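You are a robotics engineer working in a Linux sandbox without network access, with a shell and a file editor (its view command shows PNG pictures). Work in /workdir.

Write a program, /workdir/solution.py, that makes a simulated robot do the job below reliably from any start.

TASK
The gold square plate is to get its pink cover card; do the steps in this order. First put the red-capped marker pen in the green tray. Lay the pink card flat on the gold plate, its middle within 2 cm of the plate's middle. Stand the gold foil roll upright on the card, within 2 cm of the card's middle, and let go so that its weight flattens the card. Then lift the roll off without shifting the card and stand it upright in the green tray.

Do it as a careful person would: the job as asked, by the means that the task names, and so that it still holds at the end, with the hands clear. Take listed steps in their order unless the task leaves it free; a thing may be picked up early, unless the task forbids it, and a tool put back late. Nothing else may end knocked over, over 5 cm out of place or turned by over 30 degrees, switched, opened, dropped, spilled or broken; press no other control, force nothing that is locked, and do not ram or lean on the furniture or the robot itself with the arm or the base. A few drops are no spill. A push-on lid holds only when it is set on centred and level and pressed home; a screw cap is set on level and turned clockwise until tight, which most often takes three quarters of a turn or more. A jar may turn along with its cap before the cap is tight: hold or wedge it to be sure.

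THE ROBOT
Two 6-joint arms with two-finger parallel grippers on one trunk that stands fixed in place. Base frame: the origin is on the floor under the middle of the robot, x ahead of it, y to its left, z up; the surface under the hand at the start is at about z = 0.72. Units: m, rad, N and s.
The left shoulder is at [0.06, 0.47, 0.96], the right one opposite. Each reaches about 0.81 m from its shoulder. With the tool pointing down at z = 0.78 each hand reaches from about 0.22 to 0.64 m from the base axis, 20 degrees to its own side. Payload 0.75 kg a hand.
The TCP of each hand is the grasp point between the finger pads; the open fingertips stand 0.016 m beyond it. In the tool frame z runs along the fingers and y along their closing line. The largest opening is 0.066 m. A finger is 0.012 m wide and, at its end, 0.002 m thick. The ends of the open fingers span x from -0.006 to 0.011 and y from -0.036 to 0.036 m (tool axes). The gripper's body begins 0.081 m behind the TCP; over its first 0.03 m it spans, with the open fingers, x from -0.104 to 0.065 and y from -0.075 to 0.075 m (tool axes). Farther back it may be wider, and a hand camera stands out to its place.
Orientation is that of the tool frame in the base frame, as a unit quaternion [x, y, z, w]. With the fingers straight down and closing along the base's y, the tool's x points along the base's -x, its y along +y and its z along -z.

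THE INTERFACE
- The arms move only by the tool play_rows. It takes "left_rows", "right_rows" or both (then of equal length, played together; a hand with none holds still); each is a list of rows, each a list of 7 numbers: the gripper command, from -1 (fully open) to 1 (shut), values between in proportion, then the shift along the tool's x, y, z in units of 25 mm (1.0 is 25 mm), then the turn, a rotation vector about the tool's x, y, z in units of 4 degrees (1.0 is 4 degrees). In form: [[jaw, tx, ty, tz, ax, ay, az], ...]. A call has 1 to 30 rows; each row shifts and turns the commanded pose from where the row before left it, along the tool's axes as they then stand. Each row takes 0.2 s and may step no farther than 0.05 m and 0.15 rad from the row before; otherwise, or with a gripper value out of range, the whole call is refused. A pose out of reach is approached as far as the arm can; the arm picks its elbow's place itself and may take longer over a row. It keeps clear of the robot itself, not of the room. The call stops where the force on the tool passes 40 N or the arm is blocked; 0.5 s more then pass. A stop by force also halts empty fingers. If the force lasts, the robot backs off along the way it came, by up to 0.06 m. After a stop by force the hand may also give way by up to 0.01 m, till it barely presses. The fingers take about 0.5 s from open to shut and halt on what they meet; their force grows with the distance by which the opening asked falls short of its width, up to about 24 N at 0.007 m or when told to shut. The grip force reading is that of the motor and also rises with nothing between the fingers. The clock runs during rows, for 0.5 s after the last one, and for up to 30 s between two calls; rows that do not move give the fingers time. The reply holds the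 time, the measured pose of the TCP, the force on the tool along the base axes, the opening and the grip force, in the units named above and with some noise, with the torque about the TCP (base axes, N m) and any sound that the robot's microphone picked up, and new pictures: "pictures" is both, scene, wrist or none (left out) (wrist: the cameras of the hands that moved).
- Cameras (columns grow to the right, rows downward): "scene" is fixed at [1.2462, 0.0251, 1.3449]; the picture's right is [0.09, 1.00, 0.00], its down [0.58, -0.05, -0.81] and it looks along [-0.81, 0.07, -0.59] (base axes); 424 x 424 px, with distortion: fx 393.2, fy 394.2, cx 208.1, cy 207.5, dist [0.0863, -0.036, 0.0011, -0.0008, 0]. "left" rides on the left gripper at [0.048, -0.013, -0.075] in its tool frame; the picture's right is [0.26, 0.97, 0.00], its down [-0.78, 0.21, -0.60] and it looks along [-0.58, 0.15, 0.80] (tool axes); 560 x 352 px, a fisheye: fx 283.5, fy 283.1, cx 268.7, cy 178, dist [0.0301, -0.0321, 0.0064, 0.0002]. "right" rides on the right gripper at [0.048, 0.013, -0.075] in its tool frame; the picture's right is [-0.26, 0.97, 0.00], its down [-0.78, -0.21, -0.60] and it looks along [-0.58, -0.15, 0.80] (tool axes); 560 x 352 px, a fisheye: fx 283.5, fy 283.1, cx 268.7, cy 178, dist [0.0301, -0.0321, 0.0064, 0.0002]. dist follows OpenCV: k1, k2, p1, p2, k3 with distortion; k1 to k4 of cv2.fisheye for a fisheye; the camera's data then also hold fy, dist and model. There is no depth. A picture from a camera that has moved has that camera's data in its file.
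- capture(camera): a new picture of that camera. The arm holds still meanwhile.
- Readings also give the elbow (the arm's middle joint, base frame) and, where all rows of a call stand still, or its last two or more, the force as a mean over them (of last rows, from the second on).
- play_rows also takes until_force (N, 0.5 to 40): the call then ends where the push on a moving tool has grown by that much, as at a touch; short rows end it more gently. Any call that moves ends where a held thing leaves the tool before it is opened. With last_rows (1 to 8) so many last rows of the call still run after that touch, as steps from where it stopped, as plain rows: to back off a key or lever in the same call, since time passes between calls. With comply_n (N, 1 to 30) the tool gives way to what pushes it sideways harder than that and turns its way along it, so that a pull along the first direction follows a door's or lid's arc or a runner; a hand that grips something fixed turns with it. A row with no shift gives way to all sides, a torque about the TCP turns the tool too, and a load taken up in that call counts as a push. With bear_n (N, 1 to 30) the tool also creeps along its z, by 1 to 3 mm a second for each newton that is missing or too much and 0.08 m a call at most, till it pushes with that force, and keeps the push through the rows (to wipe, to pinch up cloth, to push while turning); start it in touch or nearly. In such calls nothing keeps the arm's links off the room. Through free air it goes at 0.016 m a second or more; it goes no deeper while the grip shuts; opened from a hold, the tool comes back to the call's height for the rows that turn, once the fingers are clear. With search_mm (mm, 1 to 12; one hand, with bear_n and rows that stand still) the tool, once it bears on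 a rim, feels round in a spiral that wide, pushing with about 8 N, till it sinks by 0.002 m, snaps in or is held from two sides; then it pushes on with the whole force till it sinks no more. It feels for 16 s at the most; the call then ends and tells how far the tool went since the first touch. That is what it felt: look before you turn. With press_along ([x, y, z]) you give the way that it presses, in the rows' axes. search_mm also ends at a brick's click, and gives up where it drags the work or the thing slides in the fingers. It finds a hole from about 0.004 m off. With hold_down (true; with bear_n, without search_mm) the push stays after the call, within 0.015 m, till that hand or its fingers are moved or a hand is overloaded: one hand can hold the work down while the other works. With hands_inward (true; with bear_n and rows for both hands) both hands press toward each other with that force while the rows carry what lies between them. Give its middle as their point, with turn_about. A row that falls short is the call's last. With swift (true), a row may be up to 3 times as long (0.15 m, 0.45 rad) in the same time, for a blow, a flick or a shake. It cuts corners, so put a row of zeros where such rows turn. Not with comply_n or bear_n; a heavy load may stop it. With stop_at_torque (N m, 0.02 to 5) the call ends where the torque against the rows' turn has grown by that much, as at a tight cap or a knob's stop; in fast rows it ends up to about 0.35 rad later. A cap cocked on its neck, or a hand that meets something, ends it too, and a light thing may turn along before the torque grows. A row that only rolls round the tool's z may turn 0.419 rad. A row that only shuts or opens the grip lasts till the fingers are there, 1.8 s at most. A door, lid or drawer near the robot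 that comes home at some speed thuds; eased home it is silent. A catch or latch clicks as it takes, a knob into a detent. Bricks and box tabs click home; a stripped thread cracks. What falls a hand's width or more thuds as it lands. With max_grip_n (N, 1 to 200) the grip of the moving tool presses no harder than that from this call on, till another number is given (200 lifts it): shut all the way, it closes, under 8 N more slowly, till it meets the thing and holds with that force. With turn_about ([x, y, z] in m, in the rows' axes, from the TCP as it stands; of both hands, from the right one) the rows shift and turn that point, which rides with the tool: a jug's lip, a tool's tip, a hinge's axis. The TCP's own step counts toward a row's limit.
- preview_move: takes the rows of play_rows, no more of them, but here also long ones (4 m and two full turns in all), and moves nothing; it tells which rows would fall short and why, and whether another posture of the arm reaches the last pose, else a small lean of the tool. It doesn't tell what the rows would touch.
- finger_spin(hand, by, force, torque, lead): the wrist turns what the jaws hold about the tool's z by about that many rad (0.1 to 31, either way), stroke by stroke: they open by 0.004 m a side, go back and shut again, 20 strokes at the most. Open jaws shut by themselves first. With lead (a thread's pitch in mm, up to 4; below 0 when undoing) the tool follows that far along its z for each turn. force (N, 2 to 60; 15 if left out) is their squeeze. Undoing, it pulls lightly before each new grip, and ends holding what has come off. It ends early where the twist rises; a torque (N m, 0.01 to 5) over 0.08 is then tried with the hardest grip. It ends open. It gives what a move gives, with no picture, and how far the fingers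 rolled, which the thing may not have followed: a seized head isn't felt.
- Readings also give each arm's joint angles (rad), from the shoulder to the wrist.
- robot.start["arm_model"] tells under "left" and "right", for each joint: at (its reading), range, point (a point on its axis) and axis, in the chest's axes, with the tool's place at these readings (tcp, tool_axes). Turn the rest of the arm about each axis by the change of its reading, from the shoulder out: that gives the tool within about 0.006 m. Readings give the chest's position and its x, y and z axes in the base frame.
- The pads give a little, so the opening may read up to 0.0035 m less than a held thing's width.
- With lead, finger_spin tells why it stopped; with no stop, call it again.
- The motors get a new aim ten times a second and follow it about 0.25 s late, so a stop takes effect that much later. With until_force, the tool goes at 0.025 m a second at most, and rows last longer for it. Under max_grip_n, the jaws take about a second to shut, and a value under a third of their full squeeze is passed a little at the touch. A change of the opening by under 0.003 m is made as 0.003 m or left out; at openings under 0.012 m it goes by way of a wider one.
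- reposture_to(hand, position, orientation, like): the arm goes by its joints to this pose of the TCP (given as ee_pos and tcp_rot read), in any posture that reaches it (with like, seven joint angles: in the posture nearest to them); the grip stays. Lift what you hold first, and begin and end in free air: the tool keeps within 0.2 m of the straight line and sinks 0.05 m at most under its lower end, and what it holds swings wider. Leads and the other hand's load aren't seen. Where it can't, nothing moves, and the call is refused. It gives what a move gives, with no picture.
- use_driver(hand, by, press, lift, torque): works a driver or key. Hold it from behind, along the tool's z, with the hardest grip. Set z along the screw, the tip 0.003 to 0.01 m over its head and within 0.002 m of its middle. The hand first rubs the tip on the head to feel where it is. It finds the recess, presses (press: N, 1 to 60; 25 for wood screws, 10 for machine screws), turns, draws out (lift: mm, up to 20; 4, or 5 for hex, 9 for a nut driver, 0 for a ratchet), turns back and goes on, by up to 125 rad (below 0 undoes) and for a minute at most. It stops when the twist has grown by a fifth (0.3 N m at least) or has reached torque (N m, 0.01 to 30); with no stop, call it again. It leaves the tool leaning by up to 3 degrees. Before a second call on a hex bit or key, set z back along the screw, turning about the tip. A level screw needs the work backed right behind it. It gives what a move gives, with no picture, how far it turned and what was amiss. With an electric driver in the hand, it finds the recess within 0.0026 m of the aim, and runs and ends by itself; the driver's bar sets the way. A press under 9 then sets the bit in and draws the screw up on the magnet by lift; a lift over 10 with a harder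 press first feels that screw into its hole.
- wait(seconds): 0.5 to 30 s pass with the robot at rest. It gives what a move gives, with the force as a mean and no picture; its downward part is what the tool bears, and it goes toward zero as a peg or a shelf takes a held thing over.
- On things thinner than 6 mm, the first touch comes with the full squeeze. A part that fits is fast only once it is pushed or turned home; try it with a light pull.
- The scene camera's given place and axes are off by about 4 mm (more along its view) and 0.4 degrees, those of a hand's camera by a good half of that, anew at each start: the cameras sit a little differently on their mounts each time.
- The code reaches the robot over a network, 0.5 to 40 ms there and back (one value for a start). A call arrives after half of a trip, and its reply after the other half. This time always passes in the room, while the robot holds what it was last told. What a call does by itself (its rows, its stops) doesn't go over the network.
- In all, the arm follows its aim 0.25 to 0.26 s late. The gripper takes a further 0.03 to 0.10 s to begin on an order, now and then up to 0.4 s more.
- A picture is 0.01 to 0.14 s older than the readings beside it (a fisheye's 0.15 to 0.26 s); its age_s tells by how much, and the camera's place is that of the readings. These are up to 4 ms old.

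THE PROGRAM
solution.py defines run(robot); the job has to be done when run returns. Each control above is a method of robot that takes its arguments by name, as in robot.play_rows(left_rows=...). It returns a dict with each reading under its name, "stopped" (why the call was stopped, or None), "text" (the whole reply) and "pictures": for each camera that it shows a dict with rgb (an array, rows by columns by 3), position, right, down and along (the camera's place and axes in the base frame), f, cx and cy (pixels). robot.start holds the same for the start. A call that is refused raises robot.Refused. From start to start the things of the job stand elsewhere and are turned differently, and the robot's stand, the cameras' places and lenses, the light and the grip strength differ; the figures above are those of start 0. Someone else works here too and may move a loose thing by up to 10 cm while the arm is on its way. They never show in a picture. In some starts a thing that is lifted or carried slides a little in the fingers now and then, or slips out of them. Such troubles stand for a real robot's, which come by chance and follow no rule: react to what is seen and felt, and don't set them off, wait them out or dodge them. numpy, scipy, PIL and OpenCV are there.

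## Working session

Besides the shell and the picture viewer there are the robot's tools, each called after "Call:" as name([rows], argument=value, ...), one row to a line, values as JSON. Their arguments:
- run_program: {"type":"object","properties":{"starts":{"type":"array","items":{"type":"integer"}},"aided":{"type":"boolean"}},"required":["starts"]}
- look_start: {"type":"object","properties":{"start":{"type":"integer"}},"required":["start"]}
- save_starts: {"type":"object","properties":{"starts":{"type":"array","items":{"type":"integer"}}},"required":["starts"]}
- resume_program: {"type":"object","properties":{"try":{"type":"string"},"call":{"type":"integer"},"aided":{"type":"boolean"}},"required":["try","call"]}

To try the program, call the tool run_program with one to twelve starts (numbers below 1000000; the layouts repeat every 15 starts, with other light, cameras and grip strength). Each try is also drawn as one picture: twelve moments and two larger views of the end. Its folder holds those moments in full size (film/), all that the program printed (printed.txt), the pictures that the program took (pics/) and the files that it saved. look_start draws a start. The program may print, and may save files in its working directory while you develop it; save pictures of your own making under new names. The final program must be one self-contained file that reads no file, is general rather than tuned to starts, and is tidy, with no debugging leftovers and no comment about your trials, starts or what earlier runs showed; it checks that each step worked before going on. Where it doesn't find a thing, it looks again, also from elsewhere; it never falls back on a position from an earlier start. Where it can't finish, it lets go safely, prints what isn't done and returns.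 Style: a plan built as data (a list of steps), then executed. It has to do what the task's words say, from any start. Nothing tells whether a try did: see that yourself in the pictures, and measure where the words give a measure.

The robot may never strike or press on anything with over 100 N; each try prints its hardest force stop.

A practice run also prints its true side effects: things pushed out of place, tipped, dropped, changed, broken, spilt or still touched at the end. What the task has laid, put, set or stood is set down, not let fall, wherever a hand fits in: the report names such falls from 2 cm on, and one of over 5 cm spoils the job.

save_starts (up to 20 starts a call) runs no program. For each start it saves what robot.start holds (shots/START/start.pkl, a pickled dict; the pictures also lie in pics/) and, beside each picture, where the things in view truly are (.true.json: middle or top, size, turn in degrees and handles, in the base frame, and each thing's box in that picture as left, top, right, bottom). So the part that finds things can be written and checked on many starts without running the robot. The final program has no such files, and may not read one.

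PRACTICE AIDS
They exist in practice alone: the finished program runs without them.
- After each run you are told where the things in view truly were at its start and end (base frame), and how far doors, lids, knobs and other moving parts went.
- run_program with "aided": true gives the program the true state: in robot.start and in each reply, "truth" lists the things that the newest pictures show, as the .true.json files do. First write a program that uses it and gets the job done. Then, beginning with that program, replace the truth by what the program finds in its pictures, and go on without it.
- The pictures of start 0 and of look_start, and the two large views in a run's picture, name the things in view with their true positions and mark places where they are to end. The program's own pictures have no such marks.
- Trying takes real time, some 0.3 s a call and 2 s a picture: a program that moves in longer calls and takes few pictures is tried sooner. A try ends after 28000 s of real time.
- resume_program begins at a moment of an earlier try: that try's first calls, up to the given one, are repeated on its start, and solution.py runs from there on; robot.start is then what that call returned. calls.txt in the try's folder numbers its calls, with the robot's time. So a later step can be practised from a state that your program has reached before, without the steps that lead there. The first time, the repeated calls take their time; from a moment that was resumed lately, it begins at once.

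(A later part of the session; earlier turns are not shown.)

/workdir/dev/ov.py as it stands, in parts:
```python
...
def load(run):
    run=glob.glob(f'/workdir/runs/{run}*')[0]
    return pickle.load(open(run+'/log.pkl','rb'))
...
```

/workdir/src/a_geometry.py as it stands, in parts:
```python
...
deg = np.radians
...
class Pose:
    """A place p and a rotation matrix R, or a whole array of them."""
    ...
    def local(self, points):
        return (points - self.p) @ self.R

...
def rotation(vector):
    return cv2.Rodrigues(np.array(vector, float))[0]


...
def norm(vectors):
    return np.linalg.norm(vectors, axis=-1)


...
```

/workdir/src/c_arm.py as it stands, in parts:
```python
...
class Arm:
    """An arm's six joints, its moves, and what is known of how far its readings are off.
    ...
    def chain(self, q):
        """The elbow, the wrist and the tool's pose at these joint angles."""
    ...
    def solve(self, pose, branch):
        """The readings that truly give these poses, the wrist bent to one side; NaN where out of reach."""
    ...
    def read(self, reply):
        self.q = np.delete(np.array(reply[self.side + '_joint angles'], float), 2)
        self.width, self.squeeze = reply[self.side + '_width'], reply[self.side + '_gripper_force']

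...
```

```bash
cd /workdir && python3 - <<'E'
import pickle, numpy as np
np.set_printoptions(linewidth=200, suppress=True, precision=3)
L=pickle.load(open('runs/010_start0/log.pkl','rb'))['log']
for i in list(range(161,175)):
    e=L[i-1]; r=e['reply']
    tr={t['name']:t for t in r.get('truth') or []}
    print(i,e['name'],r['stopped'], r.get('right_ee_pos'), r.get('right_ft_force'), r.get('right_width'), tr.get('foil roll',{}).get('centre'))
print(L[171]['reply']['text'][:1500])
print(L[172]['reply']['text'][:1500])
print(np.array(L[172]['kw']['right_rows']))
E
```

```text
161 play_rows None [0.4912, -0.0177, 0.7826] [-13.4, -17.3, 5.5] 0.0552 [0.497, -0.025, 0.762]
162 play_rows None [0.4916, -0.0186, 0.8099] [1.8, 3.8, -10.7] 0.0552 [0.495, -0.025, 0.763]
163 capture None None None None [0.495, -0.025, 0.763]
164 capture None None None None [0.495, -0.025, 0.763]
165 play_rows None [0.6764, -0.1596, 0.821] [-8.0, -4.5, 2.9] 0.0552 [0.678, -0.162, 0.773]
166 capture None None None None [0.678, -0.162, 0.773]
167 capture None None None None [0.678, -0.162, 0.773]
168 play_rows None [0.6753, -0.1601, 0.8137] [-27.1, -14.9, 4.8] 0.0552 [0.675, -0.163, 0.766]
169 play_rows None [0.6744, -0.1603, 0.8125] [-26.8, -12.4, 7.0] 0.0552 [0.675, -0.164, 0.766]
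170 play_rows None [0.6754, -0.1603, 0.8122] [13.4, 11.6, 13.9] 0.0552 [0.676, -0.164, 0.765]
171 play_rows None [0.6756, -0.1604, 0.8122] [-4.1, 0.2, 14.0] 0.0552 [0.676, -0.164, 0.765]
172 play_rows None [0.6796, -0.1602, 0.8116] [-27.0, -12.6, 21.7] 0.0552 [0.68, -0.164, 0.765]
173 play_rows None [0.6798, -0.1605, 0.8126] [-18.2, -11.8, 0.2] 0.0552 [0.68, -0.164, 0.765]
174 play_rows None [0.2914, -0.4906, 0.9441] [14.1, -0.6, -0.4] 0.066 [0.655, -0.281, 0.765]
clock: 239.0
left_ee_pos: [0.3117, 0.4707, 1.0042]
left_tcp_rot: [0.035, 0.999, 0.023, 0.016]
left_ft_force: [12.2, -0.7, 2.7]
left_moment: [0.05, -0.39, 0.01]
left_width: 0.0657
left_gripper_force: 0.0
left_joint angles: [0.035, -0.358, 0.0, 2.122, -0.047, 1.346, -0.026]
left_elbow: [0.0109, 0.4718, 1.2621]
right_ee_pos: [0.6796, -0.1602, 0.8116]
right_tcp_rot: [0.004, 0.951, 0.03, 0.308]
right_ft_force: [-27.0, -12.6, 21.7]
right_moment: [0.1, -0.1, 0.09]
right_width: 0.0552
right_gripper_force: 23.8
right_joint angles: [0.536, 1.093, 0.0, 0.721, -0.367, 0.784, 0.733]
right_elbow: [0.312, -0.3201, 1.0451]
right joints allow a turn about the tool's z of: [2.269, -3.665]
chest position: [-0.0004, 0.0001, 0.96]
chest axes: [[1.0, 0.0, 0.0006], [0.0, 1.0, -0.0001], [-0.0006, 0.0001, 1.0]]
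clock: 240.6
left_ee_pos: [0.3117, 0.4707, 1.0042]
left_tcp_rot: [0.035, 0.999, 0.023, 0.016]
left_ft_force: [13.3, -2.8, 1.3]
left_mean force: [12.36, -1.66, 2.2]
left_moment: [0.09, -0.34, -0.01]
left_width: 0.0657
left_gripper_force: 0.0
left_joint angles: [0.035, -0.358, 0.0, 2.122, -0.047, 1.346, -0.026]
left_elbow: [0.0109, 0.4718, 1.2621]
right_ee_pos: [0.6798, -0.1605, 0.8126]
right_tcp_rot: [0.004, 0.951, 0.029, 0.308]
right_ft_force: [-18.2, -11.8, 0.2]
right_mean force: [-18.91, -11.49, 0.2]
right_moment: [0.13, -0.3, 0.15]
right_width: 0.0552
right_gripper_force: 24.2
right_joint angles: [0.536, 1.091, 0.0, 0.721, -0.367, 0.785, 0.733]
right_elbow: [0.3119, -0.32, 1.046]
right hand out of reach, approached as far as the arm can: row 1 (row 1: the arm is stretched; short by 0.0 m and 0.087 rad)
right joints allow a turn about the tool's z of: [2.269, -3.665]
chest position: [0.0001, -0.0, 0.96]
chest axes: [[1.0, 0.0, 0.0], [0.0, 1.0, 0.0], [0.0, 0.0, 1.0]]
[[ 0.5  0.   0.   0.   0.   0.   0. ]
 [ 0.   0.   0.   0.   0.   0.   0. ]
 [-0.5  0.   0.   0.   0.   0.   0. ]
 [-1.   0.   0.   0.   0.   0.   0. ]
 [-1.   0.   0.   0.   0.   0.   0. ]]
```

View /workdir/pics/ov.png

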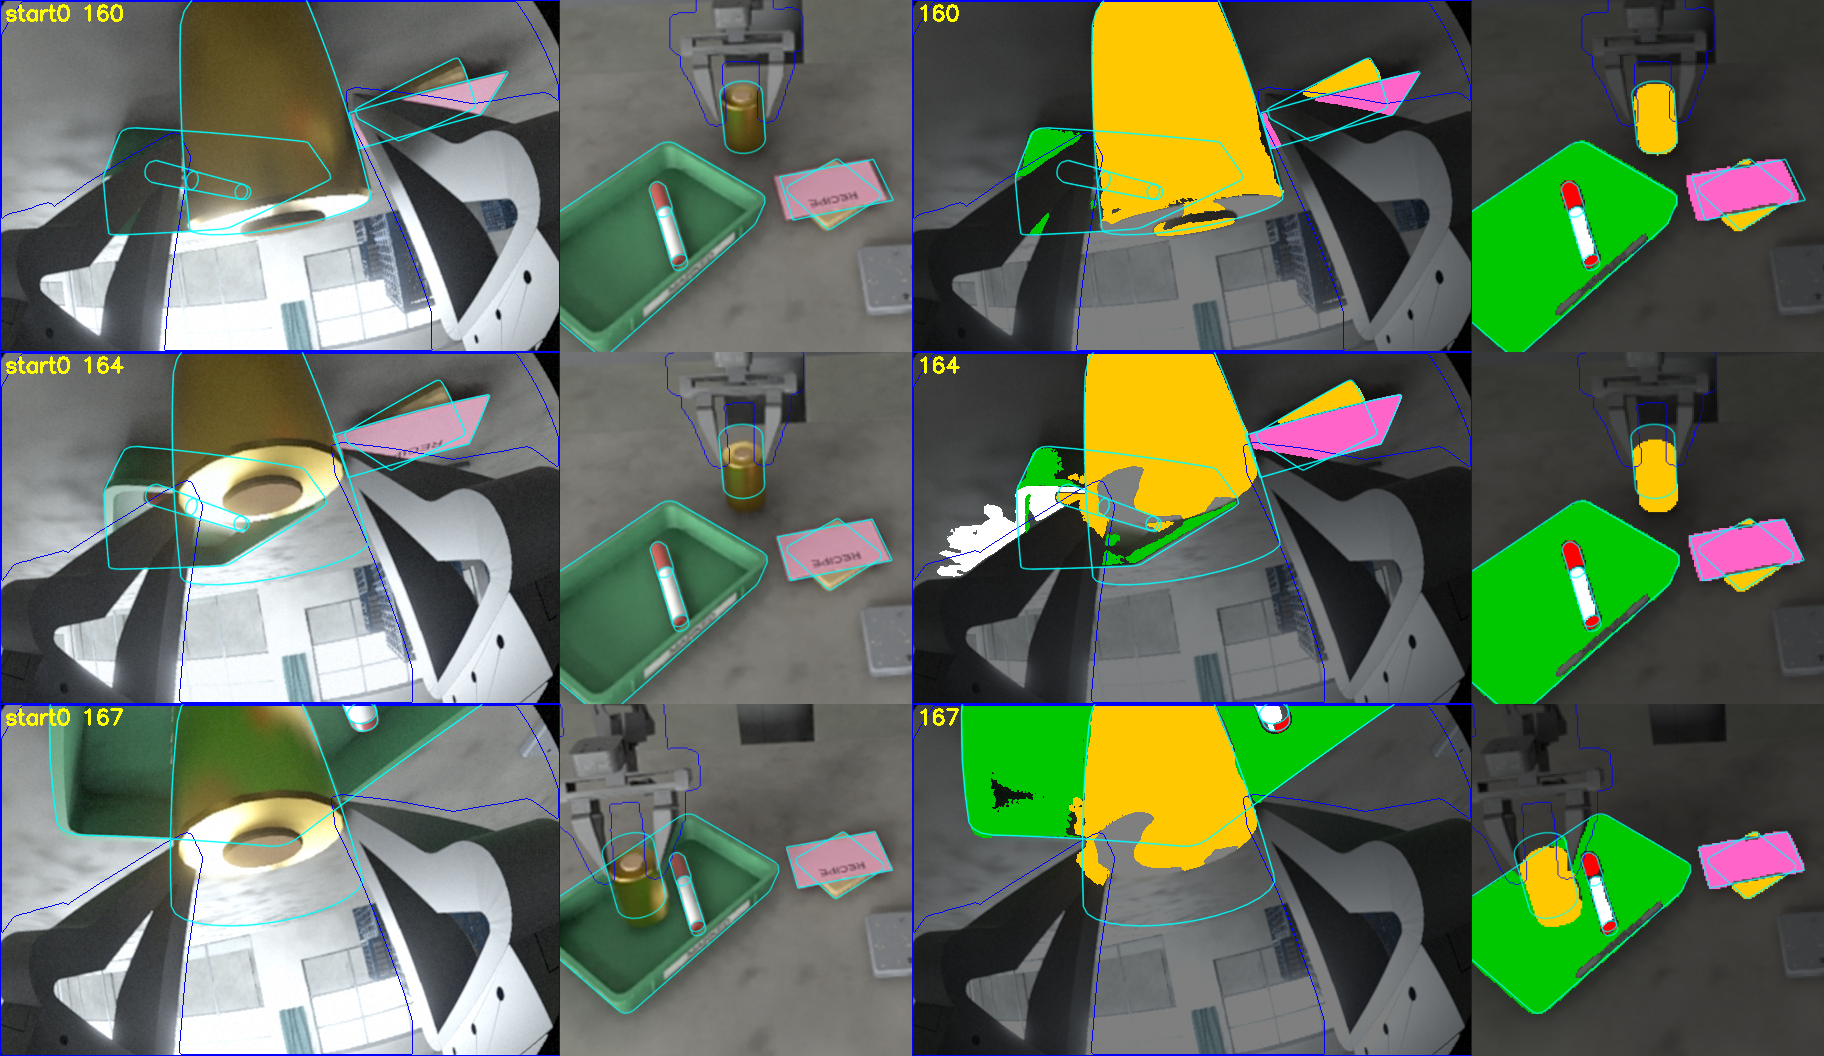

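```bash
cd /workdir && cat dev/ov.py | head -30; python3 - <<'E'
import pickle, numpy as np, glob
np.set_printoptions(linewidth=200, suppress=True, precision=3)
for f in sorted(glob.glob('runs/*/log.pkl')):
    try: L=pickle.load(open(f,'rb'))['log']
    except Exception as e: print(f,e); continue
    for i,e in enumerate(L,1):
        r=e.get('reply') if isinstance(e,dict) else None
        if not r: continue
        for line in r['text'].split('\n'):
            if not any(line.startswith(k) for k in ('clock','left_','right_','chest','left joints','right joints','truth')) and line.strip() and e['name']!='capture':
                side='left' if 'left_rows' in e['kw'] else 'right'
                print(f[5:16],i,e['name'],line[:200], r.get(side+'_joint angles'))
E
```

```text
"""ov.py RUN idx... : model outlines over the pictures of the looks that ended at these calls. L=1 shows labels."""
import sys, pickle, glob, os, types
exec(''.join(open(f).read() for f in sorted(glob.glob('/workdir/src/[a-z]_*.py'))))
from PIL import Image
np.set_printoptions(linewidth=200, suppress=True, precision=1)
PAL=np.array([[0,0,0],[255,100,200],[255,200,0],[0,200,0],[255,0,0],[255,255,255]],np.uint8)
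def load(run):
    run=glob.glob(f'/workdir/runs/{run}*')[0]
    return pickle.load(open(run+'/log.pkl','rb'))
def rebuild(D,i):
    """views, things, arms at look i"""
    L=D['log']; m=L[i-1]['model']; rb=types.SimpleNamespace(start=D['start'])
    arms=[Arm(rb,'left'),Arm(rb,'right')]
    for a in arms:
        d=m['arms'][a.side]; a.q,a.error,a.width,a.mount,a.doubt=d['q'],d['error'],d['width'],Pose(*d['mount']),d['doubt']; a.checked_at=a.pose
    things={n:Pose(*p) for n,p in m['things'].items()}
    cam=L[i-1]['kw']['camera']; j=i if cam=='scene' else i-1
    pic=L[j-1]['reply']['pictures']['scene']
    views=[(View(pic,picture_pose(pic),[b for a in arms for b in a.bodies()]),pic)]; arm=None
    if cam!='scene':
        arm=arms[cam=='right']; pic=L[i-1]['reply']['pictures'][cam]
        views.append((View(pic,arm.pose@arm.mount,arm.bodies()[:4]+arms[cam=='left'].bodies(),arm.mount),pic))
    return views,things,arms,arm
def draw(v,pic,things,labels=False,k=1):
    im=(255*(pic['rgb']/255)**0.7).astype(np.uint8)
    if labels: im=np.where(v.labels[...,None]>0,PAL[v.labels],im//2)
    im=cv2.resize(im,None,fx=k,fy=k,interpolation=cv2.INTER_CUBIC if not labels else cv2.INTER_NEAREST)
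    for c in cv2.findContours(v.hidden.astype(np.uint8),cv2.RETR_LIST,cv2.CHAIN_APPROX_NONE)[0]: cv2.polylines(im,[(c*k+(k-1)/2).astype(np.int32)],True,(0,0,255),1)
    cam=v.seen_from(things)
    for n in things:Traceback (most recent call last):
  File "<stdin>", line 10, in <module>
KeyError: 'name'
```

```bash
cd /workdir && python3 - <<'E'
import pickle, numpy as np, glob
np.set_printoptions(linewidth=200, suppress=True, precision=3)
for f in sorted(glob.glob('runs/*/log.pkl')):
    try: L=pickle.load(open(f,'rb'))['log']
    except Exception as e: print(f,e); continue
    for i,e in enumerate(L,1):
        r=e.get('reply') if isinstance(e,dict) else None
        if not r or 'name' not in e: continue
        for line in r['text'].split('\n'):
            if not any(line.startswith(k) for k in ('clock','left_','right_','chest','left joints','right joints','truth')) and line.strip() and e['name']!='capture':
                side='left' if 'left_rows' in e['kw'] else 'right'
                print(f[5:16],i,e['name'],line[:200], r.get(side+'_joint angles'))
E
python3 - <<'E'
exec(open('/workdir/dev/ov.py').read().split("if __name__")[0])
D=load('010_start0'); rb=types.SimpleNamespace(start=D['start']); a=Arm(rb,'right')
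np.set_printoptions(precision=4)
print(a.lengths,a.crank,a.limits,a.shoulder)
pose=a.chain(a.q)[2]
for i,l in enumerate(D['log'],1):
    if 'right_rows' in l['kw']:
        for row in l['kw']['right_rows']:
            pose=pose@Pose(np.array(row[1:4])*0.025,rotation(np.array(row[4:])*deg(4)))
        if i>160:
            q=a.solve(pose,1); print(i,pose.p,q,norm(a.chain(q)[1]-a.shoulder), l['reply']['right_joint angles'])
E
```

```text
009_start0/ 106 play_rows left hand out of reach, approached as far as the arm can: row 12 (row 12: the arm would meet the robot's body; short by 0.008 m and 0.0 rad) [1.923, 0.508, 0.0, 0.925, -0.138, 1.126, 0.209]
009_start0/ 114 play_rows heard: thud [1.883, 0.471, 0.0, 0.981, -0.148, 1.075, 0.197]
009_start3/ 108 play_rows left hand out of reach, approached as far as the arm can: row 7 (row 7: the arm would meet the robot's body; short by 0.012 m and 0.017 rad) [1.815, 0.428, 0.0, 0.962, 0.202, 1.403, -0.925]
009_start3/ 111 play_rows left hand out of reach, approached as far as the arm can: row 7 (row 7: the arm is stretched; short by 0.033 m and 0.052 rad) [1.401, 0.658, 0.0, 0.281, 0.241, 1.646, -0.803]
009_start3/ 115 play_rows left hand out of reach, approached as far as the arm can: row 5 (row 5: the arm is stretched; short by 0.034 m and 0.07 rad) [1.1, 0.562, 0.0, 0.236, 0.243, 1.55, -0.806]
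009_start3/ 118 play_rows heard: thud [1.388, 0.682, 0.0, 0.262, 0.241, 1.611, -0.845]
009_start3/ 119 play_rows left hand out of reach, approached as far as the arm can: row 1 (row 1: the arm is stretched; short by 0.031 m and 0.052 rad) [1.374, 0.675, 0.0, 0.267, 0.243, 1.604, -0.843]
009_start4/ 151 play_rows left hand out of reach, approached as far as the arm can: row 14 (row 14: the arm would meet the robot's body; short by 0.005 m and 0.07 rad) [1.15, -0.499, 0.0, 2.557, 0.326, 1.55, -2.779]
010_start0/ 173 play_rows right hand out of reach, approached as far as the arm can: row 1 (row 1: the arm is stretched; short by 0.0 m and 0.087 rad) [0.536, 1.091, 0.0, 0.721, -0.367, 0.785, 0.733]
[0.3059 0.3    0.1998] 0.1959317135800182 [[-3.0543 -1.8151  0.0349 -3.0543 -1.8326 -3.0543]
 [ 3.0543  1.2217  3.1067  3.0543  2.1991  3.0543]] [ 0.0601 -0.47    0.96  ]
161 [ 0.4919 -0.0201  0.7764] [ 0.9627  0.9668  1.1154 -0.7623  0.7834  1.4817] 0.5429712034217515 [0.963, 0.958, 0.0, 1.11, -0.745, 0.791, 1.461]
162 [ 0.4971 -0.015   0.8379] [ 0.9609  0.8608  1.1155 -0.7273  0.8251  1.4293] 0.5429582664618957 [0.963, 0.908, 0.0, 1.107, -0.709, 0.836, 1.417]
165 [ 0.6799 -0.1629  0.8203] [ 0.5379  1.0346  0.8298 -0.4366  0.6901  0.8037] 0.5757006092186455 [0.543, 1.03, 0.0, 0.836, -0.422, 0.695, 0.806]
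168 [ 0.6775 -0.1671  0.8053] [ 0.5307  1.0937  0.7308 -0.3661  0.7979  0.7236] 0.5843371668664146 [0.538, 1.077, 0.0, 0.738, -0.354, 0.792, 0.723]
169 [ 0.6758 -0.1701  0.7979] [ 0.5285  1.104   0.7297 -0.3645  0.8067  0.7232] 0.5844286218001821 [0.538, 1.082, 0.0, 0.726, -0.346, 0.81, 0.719]
170 [ 0.6738 -0.1733  0.7889] [ 0.5263  1.1104  0.7437 -0.3695  0.7993  0.7258] 0.5832937550698915 [0.538, 1.086, 0.0, 0.724, -0.349, 0.805, 0.719]
171 [ 0.6722 -0.1763  0.7832] [ 0.5241  1.1139  0.753  -0.3716  0.7984  0.7284] 0.582520864293656 [0.538, 1.08, 0.0, 0.738, -0.354, 0.791, 0.721]
172 [ 0.6726 -0.1778  0.7655] [ 0.5218  1.1492  0.7415 -0.3794  0.7803  0.7432] 0.5834689149185249 [0.536, 1.093, 0.0, 0.721, -0.367, 0.784, 0.733]
173 [ 0.6726 -0.1778  0.7655] [ 0.5218  1.1492  0.7415 -0.3794  0.7803  0.7432] 0.5834689149185249 [0.536, 1.091, 0.0, 0.721, -0.367, 0.785, 0.733]
174 [ 0.3002 -0.4779  0.9883] [-0.0026 -0.3444  2.1667 -0.0371  1.3451  0.0619] 0.33479796969638925 [-0.112, -0.367, 0.0, 2.34, 0.031, 1.127, -0.089]
```

```bash
cd /workdir && cat > dev/slips.py <<'E'
"""slips.py RUN... : how held things truly moved in the fingers, and how other things moved"""
exec(open('/workdir/dev/ov.py').read().split("if __name__")[0])
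N={'tray':'tray','card':'lot card','roll':'foil roll','plate':'blanking plate','pen':'marker pen','dusty':'dusty plate'}
for run in sys.argv[1:]:
    run=os.path.basename(run.rstrip('/')); D=load(run); L=D['log']; print('==',run)
    T={t['name']:t for t in D['start'].get('truth') or []}; hold=None; P={}
    for i,l in enumerate(L,1):
        r=l['reply']; old=dict(T); T.update({t['name']:t for t in r.get('truth') or []})
        side=next((s for s in('left','right') if s+'_rows' in l['kw'] or l['kw'].get('hand')==s),None)
        if 'heard' in r['text']: print(i,'HEARD',[x for x in r['text'].split('\n') if 'heard' in x])
        if r['stopped']: print(i,'STOP',r['stopped'])
        if side:
            P[side]=Pose(r[side+'_ee_pos'],Rotation.from_quat(r[side+'_tcp_rot']).as_matrix())
            if side+'_rows' in l['kw']:
                shut=l['kw'][side+'_rows'][-1][0]>0.999
                if shut and not hold:
                    n=min((n for n in('card','roll','pen') if N[n] in T),key=lambda n:abs(r[side+'_width']-{'card':.0014,'roll':.055,'pen':.016}[n]))
                    hold=[side,n,P[side].local(np.array(T[N[n]]['centre'])),i]
                elif hold and hold[0]==side and not shut: hold=None
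        for n in N:
            if N[n] in T and N[n] in old and not(hold and hold[1]==n):
                d=(np.array(T[N[n]]['centre'])-old[N[n]]['centre'])*1000; dt=(T[N[n]].get('turn',0)-old[N[n]].get('turn',0)+180)%360-180 if 'turn' in T[N[n]] else 0
                if norm(d)>3.5 and not (n=='card' and d[2]<-8 and norm(d[:2])<12): print(f'  {i} {n} moved {d} tilt {T[N[n]].get("tilt")}')
        if hold and side==hold[0]:
            now=P[side].local(np.array(T[N[hold[1]]]['centre'])); d=now-hold[2]
            if norm(d)>0.0045: print(f'  {i} (grip at {hold[3]}) held {hold[1]} shifted tool {d*1000} world {P[side].R@d*1000} tilt {T[N[hold[1]]].get("tilt")} w {r[side+"_width"]*1000:.1f} z {T[N[hold[1]]]["centre"][2]}')
            hold[2]=now
E
python3 dev/slips.py runs/008* runs/009* runs/010*
```

```text
== 008_start0
  23 (grip at 19) held pen shifted tool [-8.6  2.2 -0.7] world [6.7 2.3 5.3] tilt 4 w 18.0 z 0.764
  68 (grip at 64) held card shifted tool [-2.   7.2  2.6] world [ 2.9  2.  -7.1] tilt 26 w 1.5 z 0.777
  123 roll moved [ 1. 83.  0.] tilt 0
  159 card moved [-6.  1.  0.] tilt 0
  159 roll moved [-3. -1. -2.] tilt 0
== 008_start1
  8 pen moved [ 6. 78.  0.] tilt 20
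  34 (grip at 30) held pen shifted tool [-3.4 -9.7  4.6] world [-2.   7.6 -8.1] tilt 40 w 19.0 z 0.808
  79 (grip at 75) held card shifted tool [-5.9 -0.4  0.3] world [4.7 3.6 0.5] tilt 26 w 1.3 z 0.779
  145 (grip at 141) held roll shifted tool [ 5.5 -0.   0.7] world [-0.7  3.1 -4.5] tilt 2 w 54.0 z 0.823
  160 roll moved [ 0.  4. -9.] tilt 0
== 009_start0
  23 (grip at 19) held pen shifted tool [-7.   1.6 -0.8] world [5.4 1.4 4.5] tilt 2 w 18.9 z 0.761
  58 (grip at 54) held card shifted tool [-2.8  5.5  2.9] world [ 3.7  1.2 -5.6] tilt 26 w 1.5 z 0.775
  100 (grip at 87) held roll shifted tool [ 5.2 -2.6  5.7] world [-2.4  1.1 -7.7] tilt 3 w 53.7 z 0.955
114 HEARD ['heard: thud']
  114 roll moved [ -70.    6. -182.] tilt 90
== 009_start2
  132 (grip at 128) held roll shifted tool [ 3.5 -0.3  6.8] world [-0.9 -0.6 -7.6] tilt 2 w 53.8 z 0.787
== 009_start3
  34 pen moved [ 0.  0. -8.] tilt 0
  64 (grip at 60) held card shifted tool [-2.5 -5.2 -2. ] world [1.7 1.7 5.6] tilt 26 w 1.2 z 0.782
  99 (grip at 89) held roll shifted tool [ 4.7 -1.7 -3.1] world [-0.6  5.7  1.5] tilt 5 w 55.0 z 0.935
  102 (grip at 89) held roll shifted tool [ 5.  -4.5 -3.3] world [0.8 7.3 1.5] tilt 5 w 54.8 z 0.958
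  105 (grip at 89) held roll shifted tool [ 2.6 -2.4 -3.1] world [1.9 3.7 2.1] tilt 5 w 54.8 z 0.979
  111 (grip at 89) held roll shifted tool [-1.3  5.1  3.3] world [ 2.7 -5.5 -0.8] tilt 15 w 54.8 z 1.146
118 HEARD ['heard: thud']
  118 roll moved [ -16.    1. -271.] tilt 0
== 009_start4
  9 pen moved [ 71. -41.   1.] tilt 90
  37 (grip at 33) held pen shifted tool [-5.1  5.7  3. ] world [ 7.7 -2.8 -1.3] tilt 83 w 15.4 z 0.773
  38 (grip at 33) held pen shifted tool [2.7 1.6 3.4] world [ 1.5 -0.2 -4.4] tilt 78 w 15.4 z 0.758
  71 (grip at 67) held pen shifted tool [-4.7  6.8 -1. ] world [-6.2 -5.5  1.3] tilt 70 w 15.5 z 0.791
  78 pen moved [-1.  0. -5.] tilt 72
  139 (grip at 132) held roll shifted tool [1.7 3.6 2.7] world [ 3.5 -0.4 -3.2] tilt 0 w 55.2 z 0.795
  151 (grip at 132) held roll shifted tool [ 3.2  1.6 -3. ] world [ 2.4 -3.8  1.1] tilt 26 w 55.2 z 0.918
  159 roll moved [  2. -29. -47.] tilt 0
== 010_start0
  8 pen moved [ 30. -42.  -1.] tilt 36
  36 (grip at 32) held pen shifted tool [-6.2  0.1  0.9] world [5.4 1.5 2.7] tilt 37 w 15.6 z 0.761
  44 pen moved [ 0.  1. -5.] tilt 36
  73 (grip at 69) held card shifted tool [-3.   6.7  2.4] world [ 3.8  2.4 -6.3] tilt 26 w 1.5 z 0.781
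  140 roll moved [ 3.  1. -3.] tilt 0
  162 (grip at 161) held roll shifted tool [17.7 -0.5 19.5] world [ -2.3   0.9 -26.3] tilt 1 w 55.2 z 0.763
  174 tray moved [-27. -72.   0.] tilt 0
  174 roll moved [ -25. -117.    0.] tilt 0
  174 pen moved [-28. -72.   0.] tilt 36
== 010_start3
  31 pen moved [ 1.  0. -9.] tilt 0
  61 (grip at 57) held card shifted tool [-2.6 -4.6 -1.6] world [1.9 1.7 4.9] tilt 27 w 1.2 z 0.783
  123 (grip at 119) held roll shifted tool [3.8 2.2 1.7] world [ 0.9  3.5 -3. ] tilt 1 w 55.0 z 0.789
== 010_start4
  20 (grip at 16) held pen shifted tool [ 5.2  2.1 -1.5] world [-4.6 -3.4  1.2] tilt 1 w 15.4 z 0.757
  52 (grip at 48) held pen shifted tool [-8.  -1.1  1.8] world [ 7.7 -3.  -0. ] tilt 2 w 15.6 z 0.757
  86 (grip at 82) held card shifted tool [4.  2.4 0.4] world [-1.  -4.4 -1.2] tilt 30 w 1.2 z 0.778
  121 (grip at 117) held roll shifted tool [-2.9 -4.   0.2] world [-1.8 -4.4  1.6] tilt 1 w 55.2 z 0.817
  156 (grip at 152) held roll shifted tool [-8.1  8.2 -0.9] world [9.9 0.9 6. ] tilt 2 w 55.0 z 0.797
== 010_start5
  54 (grip at 50) held pen shifted tool [-2.   3.   4.1] world [-1.4 -3.1 -4.3] tilt 9 w 15.4 z 0.755
  98 card moved [ 0.  1. -7.] tilt 0
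```

```bash
cd /workdir && cat > solution.py <<'E'
import numpy as np
def run(robot):
    s = robot.start
    def show(tag, r):
        print(tag, r['clock'], r['stopped'], r['right_ee_pos'], r['right_tcp_rot'], r['right_joint angles'], r['right_width'], r['right_ft_force'], [l for l in r['text'].split('\n') if 'reach' in l or 'heard' in l], [t['centre'] for t in r.get('truth') or [] if t['name'] in ('foil roll', 'tray')])
    print(s['right_ee_pos'], s['right_joint angles'])
    r = robot.reposture_to(hand='right', position=list(s['right_ee_pos']), orientation=list(s['right_tcp_rot']), like=list(s['right_joint angles']))
    show('repost', r)
    r = robot.play_rows(right_rows=[[1, 0, 0, 0, 0, 0, 0]] * 2); show('still', r)
    r = robot.play_rows(right_rows=[[j, 0, 0, 0, 0, 0, 0] for j in (0.5, 0, -0.5, -1, -1)]); show('open', r)
    r = robot.play_rows(right_rows=[[-1, 0, 0, -0.4, 0, 0, 0]] * 7); show('back', r)
    r = robot.reposture_to(hand='right', position=list(r['right_ee_pos']), orientation=list(r['right_tcp_rot']), like=list(r['right_joint angles']))
    show('repost', r)
E
```

```text
(no output)
```

Call:
resume_program(try="010_start0", call=173, aided=true)

```text
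start 0: the program ran to its end; ended at 247 s after 5 calls; force stops 0; side effects: none; picture: runs/011_start0/film.png
truly, at the start (base frame, m): marker pen middle [0.412, 0.123, 0.729], turned -124.0 degrees; tray middle [0.675, -0.142, 0.737], turned 137.0 degrees; lot card middle [0.684, 0.324, 0.804], turned -85.0 degrees; blanking plate middle [0.612, 0.085, 0.724], turned 34.0 degrees; foil roll middle [0.684, 0.324, 0.761], turned -85.0 degrees; dusty plate middle [0.75, 0.15, 0.724], turned 180.0 degrees
truly, at the end (base frame, m): marker pen middle [0.652, -0.113, 0.732], turned -162.0 degrees; tray middle [0.675, -0.142, 0.737], turned 137.0 degrees; lot card middle [0.61, 0.083, 0.73], turned -81.0 degrees; blanking plate middle [0.612, 0.085, 0.724], turned 34.0 degrees; foil roll middle [0.68, -0.165, 0.765], turned -91.0 degrees; dusty plate middle [0.75, 0.15, 0.724], turned 180.0 degrees
[0.6796, -0.1607, 0.8124] [0.536, 1.091, 0.0, 0.721, -0.367, 0.785, 0.733]
repost 241.3 None [0.6797, -0.1605, 0.8122] [0.004, 0.951, 0.029, 0.308] [0.536, 1.093, 0.0, 0.719, -0.367, 0.785, 0.733] 0.0552 [-0.4, -1.4, 6.5] [] [[0.675, -0.142, 0.737], [0.68, -0.164, 0.765]]
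still 242.3 None [0.6797, -0.1605, 0.8122] [0.004, 0.951, 0.029, 0.308] [0.536, 1.093, 0.0, 0.719, -0.367, 0.785, 0.733] 0.0552 [0.1, -0.9, 6.5] [] [[0.675, -0.142, 0.737], [0.68, -0.164, 0.765]]
open 244.4 None [0.6795, -0.1608, 0.8123] [0.005, 0.951, 0.029, 0.308] [0.536, 1.091, 0.0, 0.721, -0.367, 0.785, 0.733] 0.066 [-16.6, -10.9, 0.1] [] [[0.675, -0.142, 0.737], [0.68, -0.164, 0.765]]
back 246.5 None [0.6345, -0.1688, 0.8326] [0.001, 0.958, 0.014, 0.285] [0.565, 0.887, 0.0, 1.037, -0.41, 0.745, 0.805] 0.066 [25.9, 16.3, -5.6] [] [[0.675, -0.142, 0.737], [0.68, -0.165, 0.765]]
repost 247.3 None [0.6327, -0.1692, 0.827] [0.001, 0.96, 0.012, 0.281] [0.567, 0.892, 0.0, 1.042, -0.408, 0.745, 0.805] 0.066 [-8.8, -5.9, 2.2] [] [[0.675, -0.142, 0.737], [0.68, -0.165, 0.765]]
```

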